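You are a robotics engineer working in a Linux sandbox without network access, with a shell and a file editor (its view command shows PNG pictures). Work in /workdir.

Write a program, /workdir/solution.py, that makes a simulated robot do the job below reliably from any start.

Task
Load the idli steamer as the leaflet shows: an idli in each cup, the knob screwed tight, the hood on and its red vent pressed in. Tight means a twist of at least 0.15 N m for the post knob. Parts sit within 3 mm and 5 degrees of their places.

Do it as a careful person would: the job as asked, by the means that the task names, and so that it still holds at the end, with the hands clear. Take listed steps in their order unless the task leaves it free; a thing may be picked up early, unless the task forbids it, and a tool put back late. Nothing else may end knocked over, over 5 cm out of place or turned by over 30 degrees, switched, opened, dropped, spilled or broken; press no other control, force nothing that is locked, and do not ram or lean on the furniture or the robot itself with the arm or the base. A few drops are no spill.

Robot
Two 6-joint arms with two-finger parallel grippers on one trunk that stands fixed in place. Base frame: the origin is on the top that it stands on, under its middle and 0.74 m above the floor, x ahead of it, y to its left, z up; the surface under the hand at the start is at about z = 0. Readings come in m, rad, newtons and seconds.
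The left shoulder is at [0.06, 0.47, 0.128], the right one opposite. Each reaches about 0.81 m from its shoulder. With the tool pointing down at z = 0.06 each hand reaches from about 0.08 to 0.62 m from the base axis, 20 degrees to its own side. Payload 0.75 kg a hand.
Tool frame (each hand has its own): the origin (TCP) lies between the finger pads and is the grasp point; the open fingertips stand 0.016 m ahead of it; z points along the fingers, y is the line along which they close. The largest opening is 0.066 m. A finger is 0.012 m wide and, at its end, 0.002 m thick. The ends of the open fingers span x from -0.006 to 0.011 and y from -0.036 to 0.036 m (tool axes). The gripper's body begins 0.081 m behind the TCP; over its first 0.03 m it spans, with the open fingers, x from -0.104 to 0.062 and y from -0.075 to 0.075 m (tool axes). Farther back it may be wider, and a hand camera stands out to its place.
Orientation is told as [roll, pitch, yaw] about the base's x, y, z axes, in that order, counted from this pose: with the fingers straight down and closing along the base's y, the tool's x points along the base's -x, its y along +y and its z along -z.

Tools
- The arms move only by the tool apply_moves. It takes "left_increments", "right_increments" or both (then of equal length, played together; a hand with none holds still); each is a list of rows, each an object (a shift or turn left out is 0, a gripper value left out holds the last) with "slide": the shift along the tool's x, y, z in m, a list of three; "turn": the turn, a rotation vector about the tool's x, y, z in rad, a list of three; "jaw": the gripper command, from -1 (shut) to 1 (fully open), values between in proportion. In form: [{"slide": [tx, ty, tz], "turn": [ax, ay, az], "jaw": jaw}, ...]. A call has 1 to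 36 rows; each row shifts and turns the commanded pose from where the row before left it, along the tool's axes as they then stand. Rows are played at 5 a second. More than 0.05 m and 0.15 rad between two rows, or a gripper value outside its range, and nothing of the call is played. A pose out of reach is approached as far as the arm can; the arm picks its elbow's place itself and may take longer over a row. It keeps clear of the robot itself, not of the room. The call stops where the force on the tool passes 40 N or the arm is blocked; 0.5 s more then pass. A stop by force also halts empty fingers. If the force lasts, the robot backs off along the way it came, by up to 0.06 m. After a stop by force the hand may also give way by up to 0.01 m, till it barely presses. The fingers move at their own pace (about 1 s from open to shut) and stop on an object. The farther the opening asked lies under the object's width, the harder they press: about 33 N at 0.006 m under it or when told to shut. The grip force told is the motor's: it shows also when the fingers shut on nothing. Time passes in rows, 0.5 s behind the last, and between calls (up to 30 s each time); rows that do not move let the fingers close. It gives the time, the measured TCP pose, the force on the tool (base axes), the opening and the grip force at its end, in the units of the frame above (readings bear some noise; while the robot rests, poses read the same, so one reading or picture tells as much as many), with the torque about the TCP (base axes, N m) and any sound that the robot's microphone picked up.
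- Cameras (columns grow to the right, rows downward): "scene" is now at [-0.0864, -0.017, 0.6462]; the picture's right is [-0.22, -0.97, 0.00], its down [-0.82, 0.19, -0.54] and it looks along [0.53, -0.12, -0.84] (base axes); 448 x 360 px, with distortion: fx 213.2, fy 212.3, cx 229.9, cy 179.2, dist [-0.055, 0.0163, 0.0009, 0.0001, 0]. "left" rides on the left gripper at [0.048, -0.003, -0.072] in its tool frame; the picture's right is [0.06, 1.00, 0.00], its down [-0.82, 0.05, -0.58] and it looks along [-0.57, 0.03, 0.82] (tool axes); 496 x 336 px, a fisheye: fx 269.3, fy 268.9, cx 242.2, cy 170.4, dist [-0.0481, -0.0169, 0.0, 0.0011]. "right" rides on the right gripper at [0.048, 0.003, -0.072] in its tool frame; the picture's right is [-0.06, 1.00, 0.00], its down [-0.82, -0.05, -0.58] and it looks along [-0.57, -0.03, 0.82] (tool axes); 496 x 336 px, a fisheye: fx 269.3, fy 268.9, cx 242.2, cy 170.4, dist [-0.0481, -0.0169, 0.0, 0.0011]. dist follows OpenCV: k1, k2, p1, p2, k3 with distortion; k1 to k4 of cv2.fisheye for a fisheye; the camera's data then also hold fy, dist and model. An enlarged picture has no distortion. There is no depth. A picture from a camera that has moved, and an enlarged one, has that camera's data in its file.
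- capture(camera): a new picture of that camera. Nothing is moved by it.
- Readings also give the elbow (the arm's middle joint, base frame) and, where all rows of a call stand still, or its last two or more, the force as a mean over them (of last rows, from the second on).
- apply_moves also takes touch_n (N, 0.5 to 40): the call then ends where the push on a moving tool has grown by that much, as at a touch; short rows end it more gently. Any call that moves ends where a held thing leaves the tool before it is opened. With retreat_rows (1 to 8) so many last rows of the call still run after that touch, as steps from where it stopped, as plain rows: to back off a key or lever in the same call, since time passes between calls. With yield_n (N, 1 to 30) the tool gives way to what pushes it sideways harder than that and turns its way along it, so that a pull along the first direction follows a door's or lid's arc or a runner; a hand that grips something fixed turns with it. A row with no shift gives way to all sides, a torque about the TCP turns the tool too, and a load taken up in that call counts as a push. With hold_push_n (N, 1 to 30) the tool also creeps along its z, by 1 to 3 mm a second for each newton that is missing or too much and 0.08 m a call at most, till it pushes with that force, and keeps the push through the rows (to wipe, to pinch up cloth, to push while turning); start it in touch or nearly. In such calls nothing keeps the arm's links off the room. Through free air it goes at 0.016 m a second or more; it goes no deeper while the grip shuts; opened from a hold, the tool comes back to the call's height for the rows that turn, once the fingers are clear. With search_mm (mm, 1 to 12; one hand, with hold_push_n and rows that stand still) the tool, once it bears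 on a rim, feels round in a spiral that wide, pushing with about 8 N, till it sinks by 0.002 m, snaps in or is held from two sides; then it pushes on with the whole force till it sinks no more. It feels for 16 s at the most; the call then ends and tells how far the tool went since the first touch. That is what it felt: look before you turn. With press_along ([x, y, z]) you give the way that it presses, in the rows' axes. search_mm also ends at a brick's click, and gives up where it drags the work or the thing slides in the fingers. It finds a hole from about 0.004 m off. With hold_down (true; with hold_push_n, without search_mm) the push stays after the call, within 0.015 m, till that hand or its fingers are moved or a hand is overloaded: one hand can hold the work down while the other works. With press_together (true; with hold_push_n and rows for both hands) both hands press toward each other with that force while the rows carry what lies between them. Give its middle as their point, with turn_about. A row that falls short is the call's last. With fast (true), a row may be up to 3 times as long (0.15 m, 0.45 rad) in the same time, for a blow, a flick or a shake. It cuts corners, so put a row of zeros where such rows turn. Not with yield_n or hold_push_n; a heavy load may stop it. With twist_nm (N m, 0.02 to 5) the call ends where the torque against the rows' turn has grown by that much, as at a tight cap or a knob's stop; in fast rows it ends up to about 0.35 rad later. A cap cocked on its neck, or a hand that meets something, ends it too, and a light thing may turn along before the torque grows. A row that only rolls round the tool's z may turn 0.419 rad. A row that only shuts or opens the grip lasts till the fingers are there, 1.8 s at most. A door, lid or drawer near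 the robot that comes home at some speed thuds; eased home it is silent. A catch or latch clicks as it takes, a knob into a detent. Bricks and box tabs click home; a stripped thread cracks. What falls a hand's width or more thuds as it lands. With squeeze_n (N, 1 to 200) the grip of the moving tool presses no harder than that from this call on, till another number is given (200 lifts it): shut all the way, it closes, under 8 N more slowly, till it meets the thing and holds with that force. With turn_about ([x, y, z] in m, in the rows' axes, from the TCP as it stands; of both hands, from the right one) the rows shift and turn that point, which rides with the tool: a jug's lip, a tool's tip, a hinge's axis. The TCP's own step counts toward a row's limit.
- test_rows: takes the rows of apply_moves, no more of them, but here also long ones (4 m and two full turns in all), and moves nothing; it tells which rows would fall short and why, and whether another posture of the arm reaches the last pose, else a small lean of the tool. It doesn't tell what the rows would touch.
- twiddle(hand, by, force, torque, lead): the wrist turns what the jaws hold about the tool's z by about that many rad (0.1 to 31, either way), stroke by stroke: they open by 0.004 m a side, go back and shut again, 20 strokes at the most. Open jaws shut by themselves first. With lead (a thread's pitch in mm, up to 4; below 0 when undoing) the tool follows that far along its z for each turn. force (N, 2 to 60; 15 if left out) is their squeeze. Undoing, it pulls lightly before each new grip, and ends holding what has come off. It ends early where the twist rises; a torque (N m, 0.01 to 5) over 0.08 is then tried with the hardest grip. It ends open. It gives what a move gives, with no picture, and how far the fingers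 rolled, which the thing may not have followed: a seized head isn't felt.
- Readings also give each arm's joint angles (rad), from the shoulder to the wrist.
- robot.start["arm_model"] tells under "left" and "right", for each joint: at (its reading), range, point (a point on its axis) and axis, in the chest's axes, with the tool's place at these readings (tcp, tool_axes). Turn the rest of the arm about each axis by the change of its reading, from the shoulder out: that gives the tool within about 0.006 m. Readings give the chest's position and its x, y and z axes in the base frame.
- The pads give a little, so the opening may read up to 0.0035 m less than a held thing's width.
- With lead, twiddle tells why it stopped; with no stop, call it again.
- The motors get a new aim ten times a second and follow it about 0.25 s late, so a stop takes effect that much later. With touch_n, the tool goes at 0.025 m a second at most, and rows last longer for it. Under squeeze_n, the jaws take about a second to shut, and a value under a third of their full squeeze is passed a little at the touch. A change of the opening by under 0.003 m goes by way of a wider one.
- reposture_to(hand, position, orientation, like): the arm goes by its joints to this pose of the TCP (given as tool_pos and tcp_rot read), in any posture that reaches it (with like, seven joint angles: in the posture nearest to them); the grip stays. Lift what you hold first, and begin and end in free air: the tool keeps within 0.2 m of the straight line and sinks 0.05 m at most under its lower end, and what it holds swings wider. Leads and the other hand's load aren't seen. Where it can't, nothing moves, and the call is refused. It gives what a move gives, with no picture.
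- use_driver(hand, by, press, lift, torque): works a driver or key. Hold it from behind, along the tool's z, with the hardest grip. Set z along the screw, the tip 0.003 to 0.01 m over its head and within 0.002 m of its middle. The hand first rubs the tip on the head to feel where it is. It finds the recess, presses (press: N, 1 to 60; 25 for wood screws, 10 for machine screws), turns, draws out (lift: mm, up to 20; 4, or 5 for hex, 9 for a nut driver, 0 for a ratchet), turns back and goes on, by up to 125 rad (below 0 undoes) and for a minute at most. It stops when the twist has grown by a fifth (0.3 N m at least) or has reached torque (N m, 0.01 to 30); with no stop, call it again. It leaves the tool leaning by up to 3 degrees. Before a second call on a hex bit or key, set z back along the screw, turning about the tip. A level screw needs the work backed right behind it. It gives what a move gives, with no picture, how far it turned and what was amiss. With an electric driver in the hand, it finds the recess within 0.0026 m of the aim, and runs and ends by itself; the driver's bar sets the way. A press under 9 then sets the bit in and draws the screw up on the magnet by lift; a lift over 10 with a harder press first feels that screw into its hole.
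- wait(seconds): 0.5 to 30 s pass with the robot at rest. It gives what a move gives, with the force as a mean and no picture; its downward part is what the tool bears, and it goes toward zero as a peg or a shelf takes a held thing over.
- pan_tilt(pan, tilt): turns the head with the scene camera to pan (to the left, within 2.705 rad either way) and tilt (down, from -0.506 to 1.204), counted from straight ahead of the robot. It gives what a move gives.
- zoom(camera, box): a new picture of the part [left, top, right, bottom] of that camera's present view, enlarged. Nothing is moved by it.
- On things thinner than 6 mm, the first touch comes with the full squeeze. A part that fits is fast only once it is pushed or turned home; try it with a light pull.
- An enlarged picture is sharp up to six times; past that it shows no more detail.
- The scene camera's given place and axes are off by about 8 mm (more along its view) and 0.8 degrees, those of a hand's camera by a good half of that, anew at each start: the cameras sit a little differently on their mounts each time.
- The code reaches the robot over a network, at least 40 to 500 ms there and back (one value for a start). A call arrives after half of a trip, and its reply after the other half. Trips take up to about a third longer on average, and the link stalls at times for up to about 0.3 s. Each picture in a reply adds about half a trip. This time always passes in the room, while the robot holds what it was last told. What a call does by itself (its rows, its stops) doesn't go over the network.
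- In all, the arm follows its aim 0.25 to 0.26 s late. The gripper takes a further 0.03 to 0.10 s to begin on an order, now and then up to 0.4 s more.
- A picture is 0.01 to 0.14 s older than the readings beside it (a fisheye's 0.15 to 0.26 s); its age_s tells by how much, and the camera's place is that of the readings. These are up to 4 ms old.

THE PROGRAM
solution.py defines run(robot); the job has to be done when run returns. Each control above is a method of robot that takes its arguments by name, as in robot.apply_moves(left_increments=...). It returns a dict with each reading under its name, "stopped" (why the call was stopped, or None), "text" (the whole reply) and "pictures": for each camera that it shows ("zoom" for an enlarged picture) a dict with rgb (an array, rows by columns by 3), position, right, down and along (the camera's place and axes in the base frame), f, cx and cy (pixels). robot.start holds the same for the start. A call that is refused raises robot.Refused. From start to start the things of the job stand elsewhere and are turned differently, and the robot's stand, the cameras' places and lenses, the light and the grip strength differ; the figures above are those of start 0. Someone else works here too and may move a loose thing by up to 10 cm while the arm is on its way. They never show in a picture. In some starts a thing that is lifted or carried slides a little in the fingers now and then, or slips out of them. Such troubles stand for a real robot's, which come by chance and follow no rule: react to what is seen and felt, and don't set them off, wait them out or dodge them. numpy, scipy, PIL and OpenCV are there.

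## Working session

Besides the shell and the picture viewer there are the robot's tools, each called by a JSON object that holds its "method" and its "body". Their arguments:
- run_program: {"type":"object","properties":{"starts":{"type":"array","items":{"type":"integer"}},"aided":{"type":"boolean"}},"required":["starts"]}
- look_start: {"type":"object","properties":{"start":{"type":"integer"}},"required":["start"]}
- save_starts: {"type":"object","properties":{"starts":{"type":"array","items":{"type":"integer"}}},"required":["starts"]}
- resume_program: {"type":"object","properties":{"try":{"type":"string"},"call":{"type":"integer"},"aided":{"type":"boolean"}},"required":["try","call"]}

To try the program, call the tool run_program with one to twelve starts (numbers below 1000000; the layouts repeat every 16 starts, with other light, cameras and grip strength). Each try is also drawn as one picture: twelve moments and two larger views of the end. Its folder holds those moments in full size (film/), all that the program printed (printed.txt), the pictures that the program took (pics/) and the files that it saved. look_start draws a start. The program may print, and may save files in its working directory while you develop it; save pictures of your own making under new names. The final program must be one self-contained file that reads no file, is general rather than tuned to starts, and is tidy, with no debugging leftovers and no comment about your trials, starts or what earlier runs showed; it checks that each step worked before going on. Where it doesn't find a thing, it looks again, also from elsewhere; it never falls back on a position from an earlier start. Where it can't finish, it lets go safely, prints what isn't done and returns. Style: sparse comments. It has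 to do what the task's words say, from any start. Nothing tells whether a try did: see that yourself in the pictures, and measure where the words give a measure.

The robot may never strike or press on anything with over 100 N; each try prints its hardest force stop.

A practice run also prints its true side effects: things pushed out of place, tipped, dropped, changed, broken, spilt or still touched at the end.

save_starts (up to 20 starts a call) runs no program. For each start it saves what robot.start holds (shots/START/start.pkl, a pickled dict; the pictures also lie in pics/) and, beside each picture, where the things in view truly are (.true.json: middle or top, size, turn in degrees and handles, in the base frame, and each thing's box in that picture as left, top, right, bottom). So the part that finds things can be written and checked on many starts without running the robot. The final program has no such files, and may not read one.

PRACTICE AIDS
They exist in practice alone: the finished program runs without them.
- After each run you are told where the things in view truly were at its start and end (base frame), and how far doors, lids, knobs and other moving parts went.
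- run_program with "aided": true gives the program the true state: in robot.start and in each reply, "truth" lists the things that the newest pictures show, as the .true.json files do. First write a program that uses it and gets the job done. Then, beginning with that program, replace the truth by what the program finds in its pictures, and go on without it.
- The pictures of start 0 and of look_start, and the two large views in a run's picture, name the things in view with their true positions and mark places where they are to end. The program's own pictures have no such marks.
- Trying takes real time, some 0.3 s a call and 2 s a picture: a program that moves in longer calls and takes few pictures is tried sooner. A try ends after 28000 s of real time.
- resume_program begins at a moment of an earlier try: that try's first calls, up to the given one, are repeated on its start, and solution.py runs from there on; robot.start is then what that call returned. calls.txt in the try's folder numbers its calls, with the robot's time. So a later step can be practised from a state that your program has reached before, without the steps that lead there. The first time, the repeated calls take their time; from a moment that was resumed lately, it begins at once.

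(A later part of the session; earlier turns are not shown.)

View /workdir/tmp/a.png

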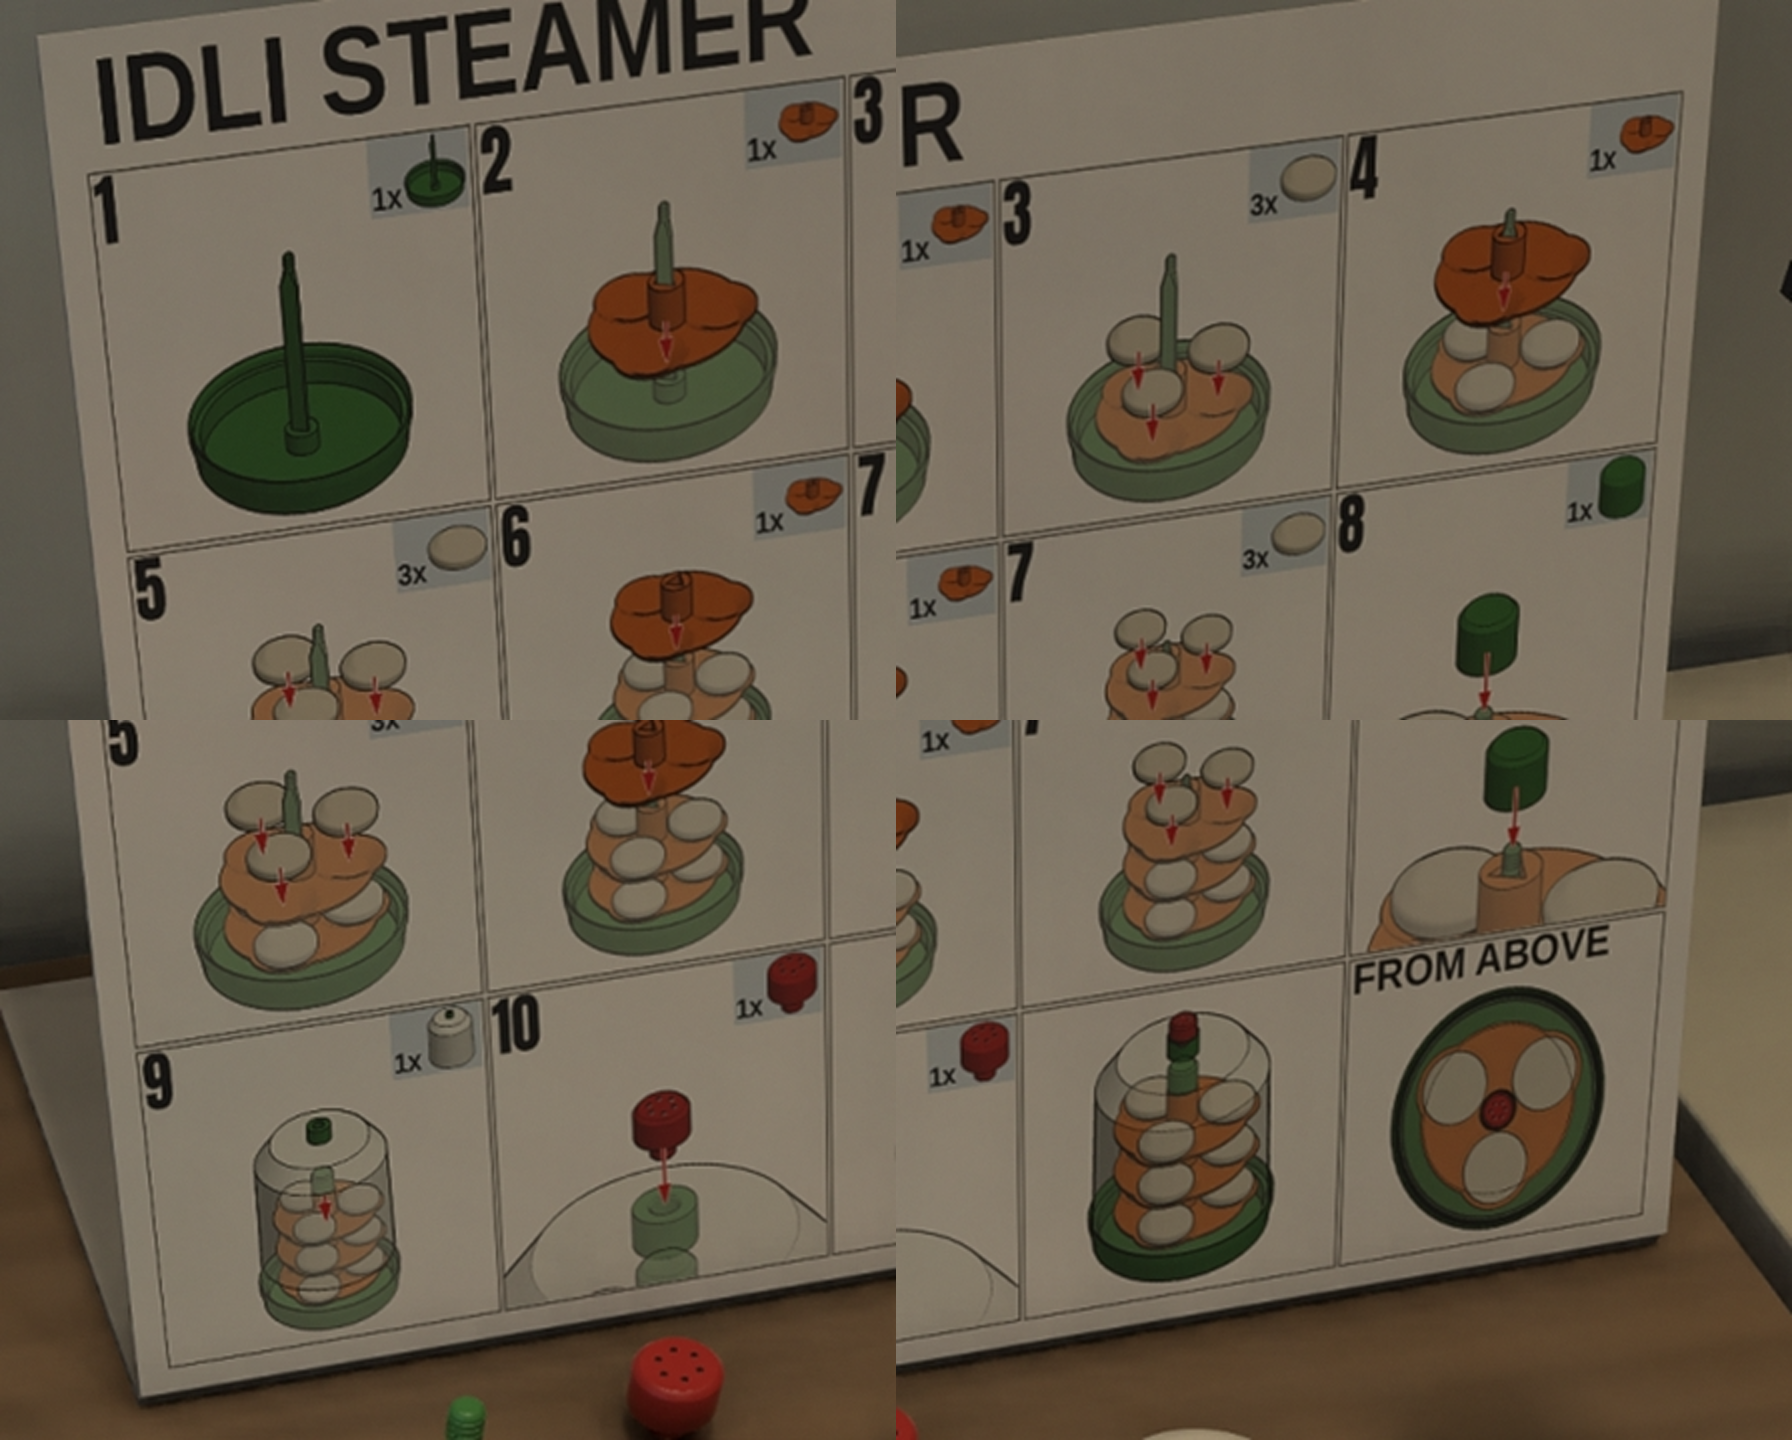

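View /workdir/tmp/b.png

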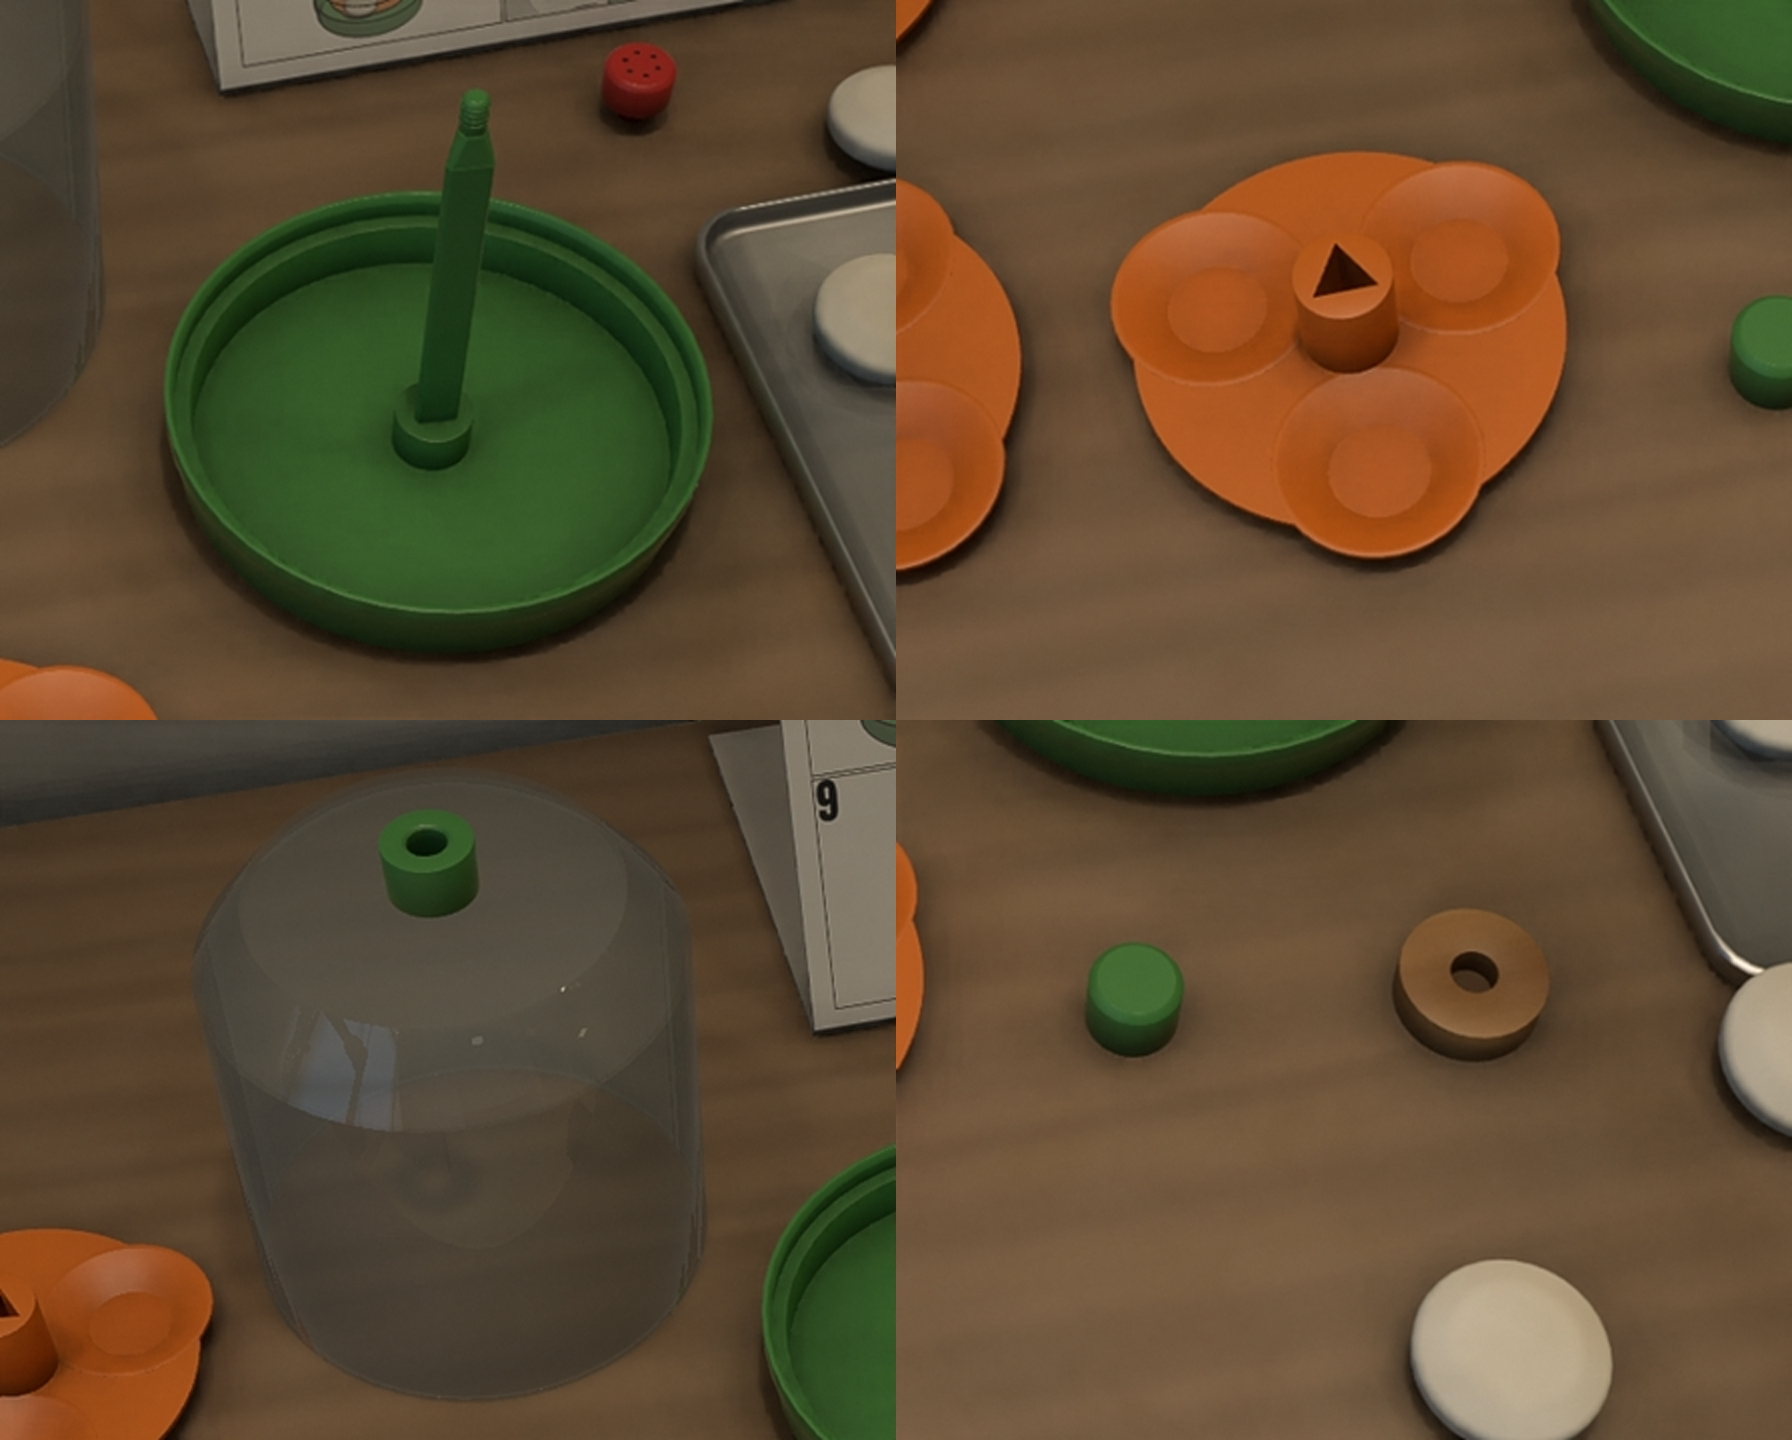

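View /workdir/runs/003_start0/film.png

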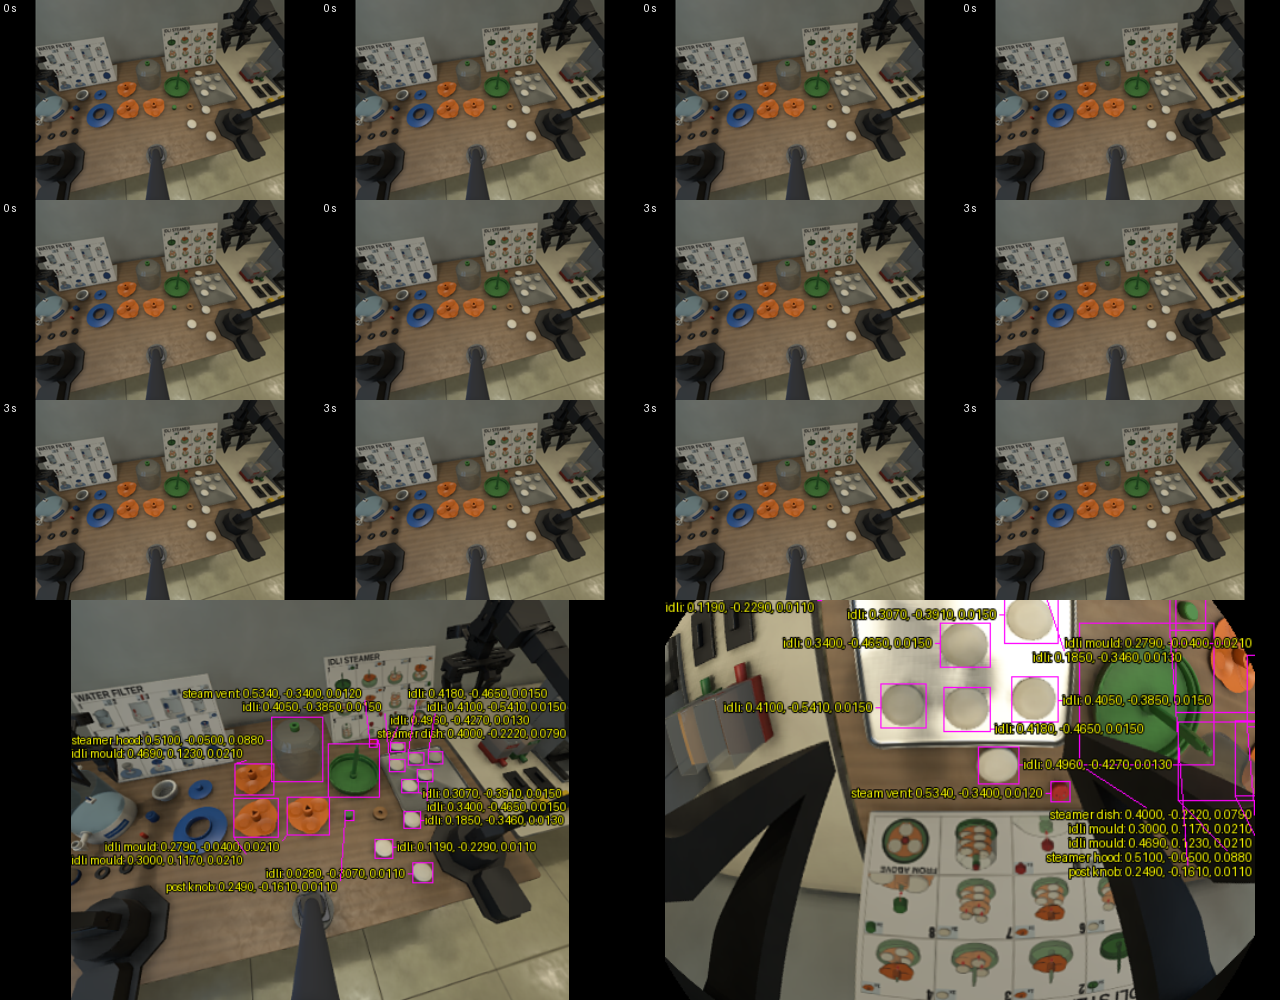

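```bash
cd /workdir
cat > solution.py <<'E'
import numpy as np, time, pickle
from scipy.spatial.transform import Rotation as Rot
R0=np.diag([-1.,1,-1])
def pose(r,h):
    return np.array(r[h+'_tool_pos']), Rot.from_euler('xyz',r[h+'_tcp_rot']).as_matrix()@R0
def run(robot):
    log=[]
    def show(tag,r,t0):
        print(tag, r['time_s'], r['right_tool_pos'], r['right_tcp_rot'], r['right_joint angles'], r['right_ft_force'], r['stopped'], list(r.get('pictures',{})), round(time.time()-t0,2))
    def mv(tag,rows,**k):
        t0=time.time()
        r=robot.apply_moves(right_increments=rows,**k)
        show(tag,r,t0)
        return r
    r=mv('still',[{}]*2)
    print(r['text']); print([k for k in r])
    r=mv('still',[{}]*2)
    for i in range(5): mv('y+2',[{'slide':[0,.002,0]}])
    for i in range(5): mv('y-2',[{'slide':[0,-.002,0]}])
    for i in range(4): mv('z+3',[{'slide':[0,0,.003]}])
    for i in range(4): mv('z-3',[{'slide':[0,0,-.003]}])
    mv('y+200',[{'slide':[0,.02,0]}]*10)
    t0=time.time(); r=robot.wait(seconds=1); show('wait',r,t0)
    mv('y+100',[{'slide':[0,.02,0]}]*5)
    t0=time.time(); r=robot.capture(camera='right'); print(r['text'],time.time()-t0)
    t0=time.time(); r=robot.zoom(camera='right',box=[100,100,200,170]); print(r['text'],time.time()-t0, r['pictures']['zoom']['rgb'].shape)
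    t0=time.time(); r=robot.zoom(camera='right',box=[148,68,348,268]); print(r['text'],time.time()-t0, r['pictures']['zoom']['rgb'].shape)
    t0=time.time(); r=robot.zoom(camera='scene',box=[200,20,360,180]); print(r['text'],time.time()-t0, r['pictures']['zoom']['rgb'].shape)
    t0=time.time(); r=robot.test_rows(right_increments=[{'slide':[-.5,0,0]}]); print(r['text'],time.time()-t0,[k for k in r])
    t0=time.time(); r=robot.reposture_to(hand='right',position=[.25,-.17,.3],orientation=[0,0,1.57]); show('repost',r,t0); print(r['text'])
    t0=time.time(); r=robot.zoom(camera='scene',box=[200,20,360,180]); print(r['text'],time.time()-t0, r['pictures']['zoom']['rgb'].shape)
    r=mv('still',[{}]*2)
    t0=time.time(); r=robot.pan_tilt(pan=-.4,tilt=.8); show('pt',r,t0); print(r['text'])
E
```

```text
(no output)
```

{"method": "run_program", "body": {"starts": [0]}}

```text
start 0: the program ran to its end; ended at 29 s after 32 calls; force stops 0; side effects: none; picture: runs/004_start0/film.png
truly, at the start (base frame, m): steamer dish middle [0.4, -0.222, 0.079], turned -95.0 degrees; idli mould middle [0.279, -0.04, 0.021], turned -90.0 degrees; idli middle [0.307, -0.391, 0.015], turned -17.0 degrees; idli middle [0.185, -0.346, 0.013], turned -63.0 degrees; idli middle [0.496, -0.427, 0.013], turned 153.0 degrees; idli mould middle [0.3, 0.117, 0.021], turned -55.0 degrees; idli middle [0.119, -0.229, 0.011], turned -82.0 degrees; idli middle [0.34, -0.465, 0.015], turned -90.0 degrees; idli middle [0.41, -0.541, 0.015], turned 166.0 degrees; idli mould middle [0.469, 0.123, 0.021], turned -97.0 degrees; idli middle [0.405, -0.385, 0.015], turned 92.0 degrees; idli middle [0.418, -0.465, 0.015], turned -90.0 degrees; idli middle [0.028, -0.307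, 0.011], turned -42.0 degrees; steamer hood middle [0.51, -0.05, 0.088], turned -90.0 degrees; post knob middle [0.249, -0.161, 0.011], turned 43.0 degrees; steam vent middle [0.534, -0.34, 0.012], turned -64.0 degrees
truly, at the end (base frame, m): steamer dish middle [0.4, -0.222, 0.079], turned -95.0 degrees; idli mould middle [0.279, -0.04, 0.021], turned -90.0 degrees; idli middle [0.307, -0.391, 0.015], turned -17.0 degrees; idli middle [0.185, -0.346, 0.013], turned -63.0 degrees; idli middle [0.496, -0.427, 0.013], turned 153.0 degrees; idli mould middle [0.3, 0.117, 0.021], turned -55.0 degrees; idli middle [0.119, -0.229, 0.011], turned -82.0 degrees; idli middle [0.34, -0.465, 0.015], turned -90.0 degrees; idli middle [0.41, -0.541, 0.015], turned 166.0 degrees; idli mould middle [0.469, 0.123, 0.021], turned -97.0 degrees; idli middle [0.405, -0.385, 0.015], turned 92.0 degrees; idli middle [0.418, -0.465, 0.015], turned -90.0 degrees; idli middle [0.028, -0.307, 0.011], turned -42.0 degrees; steamer hood middle [0.51, -0.05, 0.088], turned -90.0 degrees; post knob middle [0.249, -0.161, 0.011], turned 43.0 degrees; steam vent middle [0.534, -0.34, 0.012], turned -64.0 degrees
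.0, 0.853, 0.0, 1.991, 0.831] [-3.4, -3.8, -4.0] None [] 1.48
taken 1.1277093887329102
4.04 times; it has an f, cx and cy of its own 1.2814693450927734 (496, 496, 3)
2.19 times; it has an f, cx and cy of its own 1.1301229000091553 (496, 496, 3)
2.14 times; it has an f, cx and cy of its own 0.764474630355835 (358, 448, 3)
right hand would fall short: row 1 (row 1: joint 5 at its end (1 is at the shoulder); short by 0.446 m and 0.0 rad; no clear posture reaches the last pose from here) 0.2561180591583252 ['stopped', 'text', 'right hand would fall short', 'pictures']
repost 26.8 [0.2525, -0.167, 0.2916] [0.014, 0.023, 1.564] [1.005, 0.042, 0.0, 1.307, 0.0, 1.82, -0.559] [2.7, 3.0, 3.3] None [] 1.05
time_s: 26.8
left_tool_pos: [0.3951, 0.4694, 0.2027]
left_tcp_rot: [-0.002, 0.014, 0.002]
left_ft_force: [0.2, 0.4, -0.2]
left_moment: [0.01, 0.0, 0.0]
left_width: 0.0662
left_grasp_force: 0.1
left_joint angles: [0.002, -0.066, 0.0, 1.733, 0.002, 1.489, 0.002]
left_elbow: [0.0982, 0.4717, 0.4294]
right_tool_pos: [0.2525, -0.167, 0.2916]
right_tcp_rot: [0.014, 0.023, 1.564]
right_ft_force: [2.7, 3.0, 3.3]
right_moment: [-0.01, 0.04, 0.02]
right_width: 0.066
right_grasp_force: 0.1
right_joint angles: [1.005, 0.042, 0.0, 1.307, 0.0, 1.82, -0.559]
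right_elbow: [0.0993, -0.4094, 0.4268]
chest position: [0.0001, 0.0001, 0.1281]
chest axes: [[1.0, 0.0, 0.0], [0.0, 1.0, 0.0], [0.0, 0.0, 1.0]]
head pan, tilt: [-0.227, 0.997]
2.14 times; it has an f, cx and cy of its own 0.8392782211303711 (358, 448, 3)
still 28.1 [0.252, -0.1673, 0.2911] [0.014, 0.022, 1.567] [1.005, 0.038, 0.0, 1.312, 0.0, 1.817, -0.562] [2.6, 4.3, 2.5] None [] 0.59
pt 29.4 [0.252, -0.1674, 0.2911] [0.014, 0.022, 1.567] [1.005, 0.038, 0.0, 1.314, 0.0, 1.817, -0.562] [2.9, 3.4, 2.2] None [] 1.04
time_s: 29.4
left_tool_pos: [0.3951, 0.4694, 0.2027]
left_tcp_rot: [-0.002, 0.014, 0.002]
left_ft_force: [1.1, 0.3, 0.0]
left_moment: [0.0, -0.06, 0.0]
left_width: 0.0662
left_grasp_force: 0.0
left_joint angles: [0.002, -0.066, 0.0, 1.733, 0.002, 1.489, 0.002]
left_elbow: [0.0982, 0.4717, 0.4294]
right_tool_pos: [0.252, -0.1674, 0.2911]
right_tcp_rot: [0.014, 0.022, 1.567]
right_ft_force: [2.9, 3.4, 2.2]
right_moment: [-0.07, 0.05, 0.0]
right_width: 0.066
right_grasp_force: 0.0
right_joint angles: [1.005, 0.038, 0.0, 1.314, 0.0, 1.817, -0.562]
right_elbow: [0.0997, -0.411, 0.4261]
chest position: [0.0001, 0.0001, 0.1281]
chest axes: [[1.0, 0.0, 0.0], [0.0, 1.0, 0.0], [0.0, 0.0, 1.0]]
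head pan, tilt: [-0.398, 0.799]
```

```bash
cd /workdir; d=$(ls -d runs/* | tail -1); cat $d/printed.txt | cut -c1-420; ls $d/pics | grep png | tr '\n' ' '
```

```text
still 1.0 [0.3429, -0.4577, 0.317] [-0.003, 0.013, 0.002] [0.045, -0.204, 0.0, 1.496, -0.002, 1.864, 0.042] [1.4, 0.9, 0.1] None [] 0.57
time_s: 1.0
left_tool_pos: [0.3955, 0.4693, 0.2032]
left_tcp_rot: [0.0, 0.014, 0.0]
left_ft_force: [1.0, 0.1, 0.7]
left_mean force: [0.85, 0.0, 0.4]
left_moment: [0.07, 0.07, -0.01]
left_width: 0.0662
left_grasp_force: 0.0
left_joint angles: [0.002, -0.066, 0.0, 1.731, 0.0, 1.491, 0.002]
left_elbow: [0.1031, 0.4688, 0.4327]
right_tool_pos: [0.3429, -0.4577, 0.317]
right_tcp_rot: [-0.003, 0.013, 0.002]
right_ft_force: [1.4, 0.9, 0.1]
right_mean force: [0.27, 0.19, 0.85]
right_moment: [0.03, 0.07, 0.01]
right_width: 0.066
right_grasp_force: 0.2
right_joint angles: [0.045, -0.204, 0.0, 1.496, -0.002, 1.864, 0.042]
right_elbow: [0.0583, -0.4699, 0.4337]
right joints allow a turn about the tool's z of: [2.967, -2.967]
chest position: [0.0001, 0.0001, 0.1281]
chest axes: [[1.0, 0.0, 0.0], [0.0, 1.0, 0.0], [0.0, 0.0, 1.0]]
head pan, tilt: [-0.227, 0.997]
['stopped', 'text', 'time_s', 'left_tool_pos', 'left_tcp_rot', 'left_ft_force', 'left_mean force', 'left_moment', 'left_width', 'left_grasp_force', 'left_joint angles', 'left_elbow', 'right_tool_pos', 'right_tcp_rot', 'right_ft_force', 'right_mean force', 'right_moment', 'right_width', 'right_grasp_force', 'right_joint angles', 'right_elbow', "right joints allow a turn about the tool's z of", 'chest position', 'chest
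still 2.1 [0.3429, -0.4577, 0.317] [-0.003, 0.013, 0.002] [0.045, -0.204, 0.0, 1.496, -0.002, 1.864, 0.042] [0.9, -0.3, 0.5] None [] 0.54
y+2 2.9 [0.3425, -0.4558, 0.3169] [-0.003, 0.013, 0.002] [0.051, -0.204, 0.0, 1.496, -0.002, 1.864, 0.047] [1.0, -0.6, 0.9] None [] 0.46
y+2 3.8 [0.3424, -0.4538, 0.3169] [-0.003, 0.013, 0.002] [0.058, -0.204, 0.0, 1.496, -0.002, 1.864, 0.054] [-0.1, 0.1, -0.4] None [] 0.46
y+2 4.7 [0.3424, -0.4522, 0.3169] [-0.003, 0.013, 0.002] [0.065, -0.204, 0.0, 1.496, -0.002, 1.864, 0.061] [-1.2, -0.2, -2.1] None [] 0.49
y+2 5.5 [0.3422, -0.4493, 0.3172] [-0.003, 0.013, 0.002] [0.075, -0.204, 0.0, 1.496, -0.002, 1.864, 0.072] [1.0, -0.4, 0.4] None [] 0.64
y+2 6.4 [0.3421, -0.4478, 0.3171] [-0.003, 0.013, 0.002] [0.08, -0.204, 0.0, 1.496, -0.002, 1.864, 0.077] [-0.9, -0.6, -0.2] None [] 1.07
y-2 7.2 [0.3421, -0.4485, 0.3171] [-0.003, 0.013, 0.003] [0.079, -0.204, 0.0, 1.496, -0.002, 1.864, 0.073] [1.3, 0.7, 0.3] None [] 0.5
y-2 8.1 [0.3422, -0.4496, 0.3172] [-0.003, 0.013, 0.003] [0.075, -0.204, 0.0, 1.496, -0.002, 1.864, 0.07] [0.4, -0.1, 1.6] None [] 0.47
y-2 9.0 [0.3425, -0.4519, 0.3168] [-0.003, 0.013, 0.002] [0.066, -0.204, 0.0, 1.496, -0.002, 1.864, 0.061] [-0.9, -0.1, -0.3] None [] 0.73
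y-2 9.8 [0.3426, -0.4539, 0.3171] [-0.003, 0.013, 0.003] [0.059, -0.204, 0.0, 1.496, -0.002, 1.864, 0.056] [1.8, 0.4, 1.2] None [] 0.49
y-2 10.7 [0.3428, -0.4556, 0.317] [-0.003, 0.013, 0.003] [0.052, -0.204, 0.0, 1.496, -0.003, 1.864, 0.049] [0.3, -0.3, 1.1] None [] 0.46
z+3 11.6 [0.343, -0.4555, 0.3139] [-0.004, 0.014, 0.003] [0.052, -0.204, 0.0, 1.508, -0.003, 1.855, 0.049] [2.6, 0.1, 3.5] None [] 0.91
z+3 12.6 [0.3437, -0.456, 0.31] [-0.004, 0.016, 0.003] [0.051, -0.206, 0.0, 1.52, -0.002, 1.843, 0.045] [2.8, 0.5, 1.3] None [] 0.59
z+3 13.5 [0.3444, -0.4569, 0.3075] [-0.002, 0.016, 0.003] [0.047, -0.206, 0.0, 1.529, -0.002, 1.834, 0.042] [3.5, 0.3, 2.9] None [] 0.53
z+3 14.4 [0.3443, -0.4571, 0.3033] [-0.002, 0.019, 0.003] [0.045, -0.208, 0.0, 1.545, -0.002, 1.822, 0.042] [4.1, 0.4, 3.3] None [] 0.5
z-3 15.2 [0.3437, -0.4573, 0.3034] [-0.002, 0.021, 0.003] [0.045, -0.208, 0.0, 1.546, -0.002, 1.826, 0.042] [0.3, -0.2, -2.0] None [] 0.51
z-3 16.1 [0.3431, -0.4573, 0.3069] [-0.002, 0.019, 0.003] [0.045, -0.208, 0.0, 1.534, 0.0, 1.836, 0.042] [-1.5, 0.6, -2.8] None [] 0.46
z-3 16.9 [0.3428, -0.4572, 0.3097] [-0.002, 0.019, 0.003] [0.045, -0.208, 0.0, 1.524, 0.0, 1.845, 0.042] [-0.9, 0.5, -1.7] None [] 0.91
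z-3 17.8 [0.3422, -0.4572, 0.3145] [-0.002, 0.014, 0.004] [0.045, -0.208, 0.0, 1.508, 0.0, 1.857, 0.042] [-1.9, -0.4, -2.4] None [] 0.49
y+200 20.5 [0.3406, -0.2585, 0.3142] [-0.007, 0.011, 0.005] [0.646, 0.024, 0.0, 1.251, 0.0, 1.88, 0.641] [-2.4, -2.1, -3.2] None [] 1.46
wait 22.1 [0.3408, -0.2583, 0.3145] [-0.007, 0.009, 0.005] [0.646, 0.024, 0.0, 1.248, 0.0, 1.88, 0.641] [-3.2, -2.8, -2.7] None [] 0.82
y+100 23.9 [0.3415, -0.1574, 0.3147] [-0.01, 0.009, 0.005] [0.838, 0.309, 0.0, 0.853, 0.0, 1.991, 0.831] [-3.4, -3.8, -4.0] None [] 1.48
taken 1.1277093887329102
4.04 times; it has an f, cx and cy of its own 1.2814693450927734 (496, 496, 3)
2.19 times; it has an f, cx and cy of its own 1.1301229000091553 (496, 496, 3)
2.14 times; it has an f, cx and cy of its own 0.764474630355835 (358, 448, 3)
right hand would fall short: row 1 (row 1: joint 5 at its end (1 is at the shoulder); short by 0.446 m and 0.0 rad; no clear posture reaches the last pose from here) 0.2561180591583252 ['stopped', 'text', 'right hand would fall short', 'pictures']
repost 26.8 [0.2525, -0.167, 0.2916] [0.014, 0.023, 1.564] [1.005, 0.042, 0.0, 1.307, 0.0, 1.82, -0.559] [2.7, 3.0, 3.3] None [] 1.05
time_s: 26.8
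left_tool_pos: [0.3951, 0.4694, 0.2027]
left_tcp_rot: [-0.002, 0.014, 0.002]
left_ft_force: [0.2, 0.4, -0.2]
left_moment: [0.01, 0.0, 0.0]
left_width: 0.0662
left_grasp_force: 0.1
left_joint angles: [0.002, -0.066, 0.0, 1.733, 0.002, 1.489, 0.002]
left_elbow: [0.0982, 0.4717, 0.4294]
right_tool_pos: [0.2525, -0.167, 0.2916]
right_tcp_rot: [0.014, 0.023, 1.564]
right_ft_force: [2.7, 3.0, 3.3]
right_moment: [-0.01, 0.04, 0.02]
right_width: 0.066
right_grasp_force: 0.1
right_joint angles: [1.005, 0.042, 0.0, 1.307, 0.0, 1.82, -0.559]
right_elbow: [0.0993, -0.4094, 0.4268]
chest position: [0.0001, 0.0001, 0.1281]
chest axes: [[1.0, 0.0, 0.0], [0.0, 1.0, 0.0], [0.0, 0.0, 1.0]]
head pan, tilt: [-0.227, 0.997]
2.14 times; it has an f, cx and cy of its own 0.8392782211303711 (358, 448, 3)
still 28.1 [0.252, -0.1673, 0.2911] [0.014, 0.022, 1.567] [1.005, 0.038, 0.0, 1.312, 0.0, 1.817, -0.562] [2.6, 4.3, 2.5] None [] 0.59
pt 29.4 [0.252, -0.1674, 0.2911] [0.014, 0.022, 1.567] [1.005, 0.038, 0.0, 1.314, 0.0, 1.817, -0.562] [2.9, 3.4, 2.2] None [] 1.04
time_s: 29.4
left_tool_pos: [0.3951, 0.4694, 0.2027]
left_tcp_rot: [-0.002, 0.014, 0.002]
left_ft_force: [1.1, 0.3, 0.0]
left_moment: [0.0, -0.06, 0.0]
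left_width: 0.0662
left_grasp_force: 0.0
left_joint angles: [0.002, -0.066, 0.0, 1.733, 0.002, 1.489, 0.002]
left_elbow: [0.0982, 0.4717, 0.4294]
right_tool_pos: [0.252, -0.1674, 0.2911]
right_tcp_rot: [0.014, 0.022, 1.567]
right_ft_force: [2.9, 3.4, 2.2]
right_moment: [-0.07, 0.05, 0.0]
right_width: 0.066
right_grasp_force: 0.0
right_joint angles: [1.005, 0.038, 0.0, 1.314, 0.0, 1.817, -0.562]
right_elbow: [0.0997, -0.411, 0.4261]
chest position: [0.0001, 0.0001, 0.1281]
chest axes: [[1.0, 0.0, 0.0], [0.0, 1.0, 0.0], [0.0, 0.0, 1.0]]
head pan, tilt: [-0.398, 0.799]
000_left.png 000_right.png 000_scene.png 028_right.png 029_zoom.png 030_zoom.png 031_zoom.png 034_zoom.png 
```

```bash
cd /workdir
cat > view.py <<'E'
import sys,cv2,numpy as np
def mont(paths,out,cols=2,size=None,gain=1.0):
    ims=[cv2.imread(p) if isinstance(p,str) else p for p in paths]
    W=size or max(i.shape[1] for i in ims)
    ims=[cv2.resize(i,(W,int(i.shape[0]*W/i.shape[1])),interpolation=cv2.INTER_CUBIC if W>i.shape[1] else cv2.INTER_AREA) for i in ims]
    H=max(i.shape[0] for i in ims)
    rows=(len(ims)+cols-1)//cols
    M=np.zeros((rows*H,cols*W,3),np.uint8)
    for k,i in enumerate(ims):
        if gain!=1: i=(255*(i/255.)**(1/gain)).astype(np.uint8)
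        i=i.copy()
        if isinstance(paths[k],str): cv2.putText(i,paths[k].split('/')[-1][:-4],(3,14),0,.5,(0,255,255),1)
        M[k//cols*H:k//cols*H+i.shape[0],k%cols*W:k%cols*W+W]=i
    cv2.imwrite(out,M)
if __name__=='__main__':
    mont(sys.argv[4:],'tmp/v.png',int(sys.argv[1]),int(sys.argv[2]),float(sys.argv[3]))
E
d=runs/004_start0/pics; python3 view.py 2 700 1.6 $d/028_right.png $d/030_zoom.png $d/031_zoom.png $d/034_zoom.png; cat $d/028_right.json; echo; cat $d/029_zoom.json; echo; cat $d/030_zoom.json
```

```text
{"position": [0.2953, -0.1531, 0.3867], "right": [0.0562, 0.9984, -0.0106], "down": [0.8218, -0.0403, 0.5683], "along": [0.567, -0.0406, -0.8227], "f": 269.3, "cx": 242.2, "cy": 170.4, "fy": 268.9, "dist": [-0.0481, -0.0169, 0.0, 0.0011], "model": "fisheye", "age_s": 0.225}
{"position": [0.2954, -0.1531, 0.3868], "right": [0.0563, 0.9984, -0.0104], "down": [0.8217, -0.0404, 0.5685], "along": [0.5671, -0.0405, -0.8226], "f": 1087.2, "cx": 667.8, "cy": 414.2, "age_s": 0.222}
{"position": [0.2954, -0.1531, 0.3868], "right": [0.0563, 0.9984, -0.0103], "down": [0.8217, -0.0404, 0.5685], "along": [0.5671, -0.0404, -0.8226], "f": 588.5, "cx": 231.7, "cy": 254.6, "age_s": 0.22}
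```

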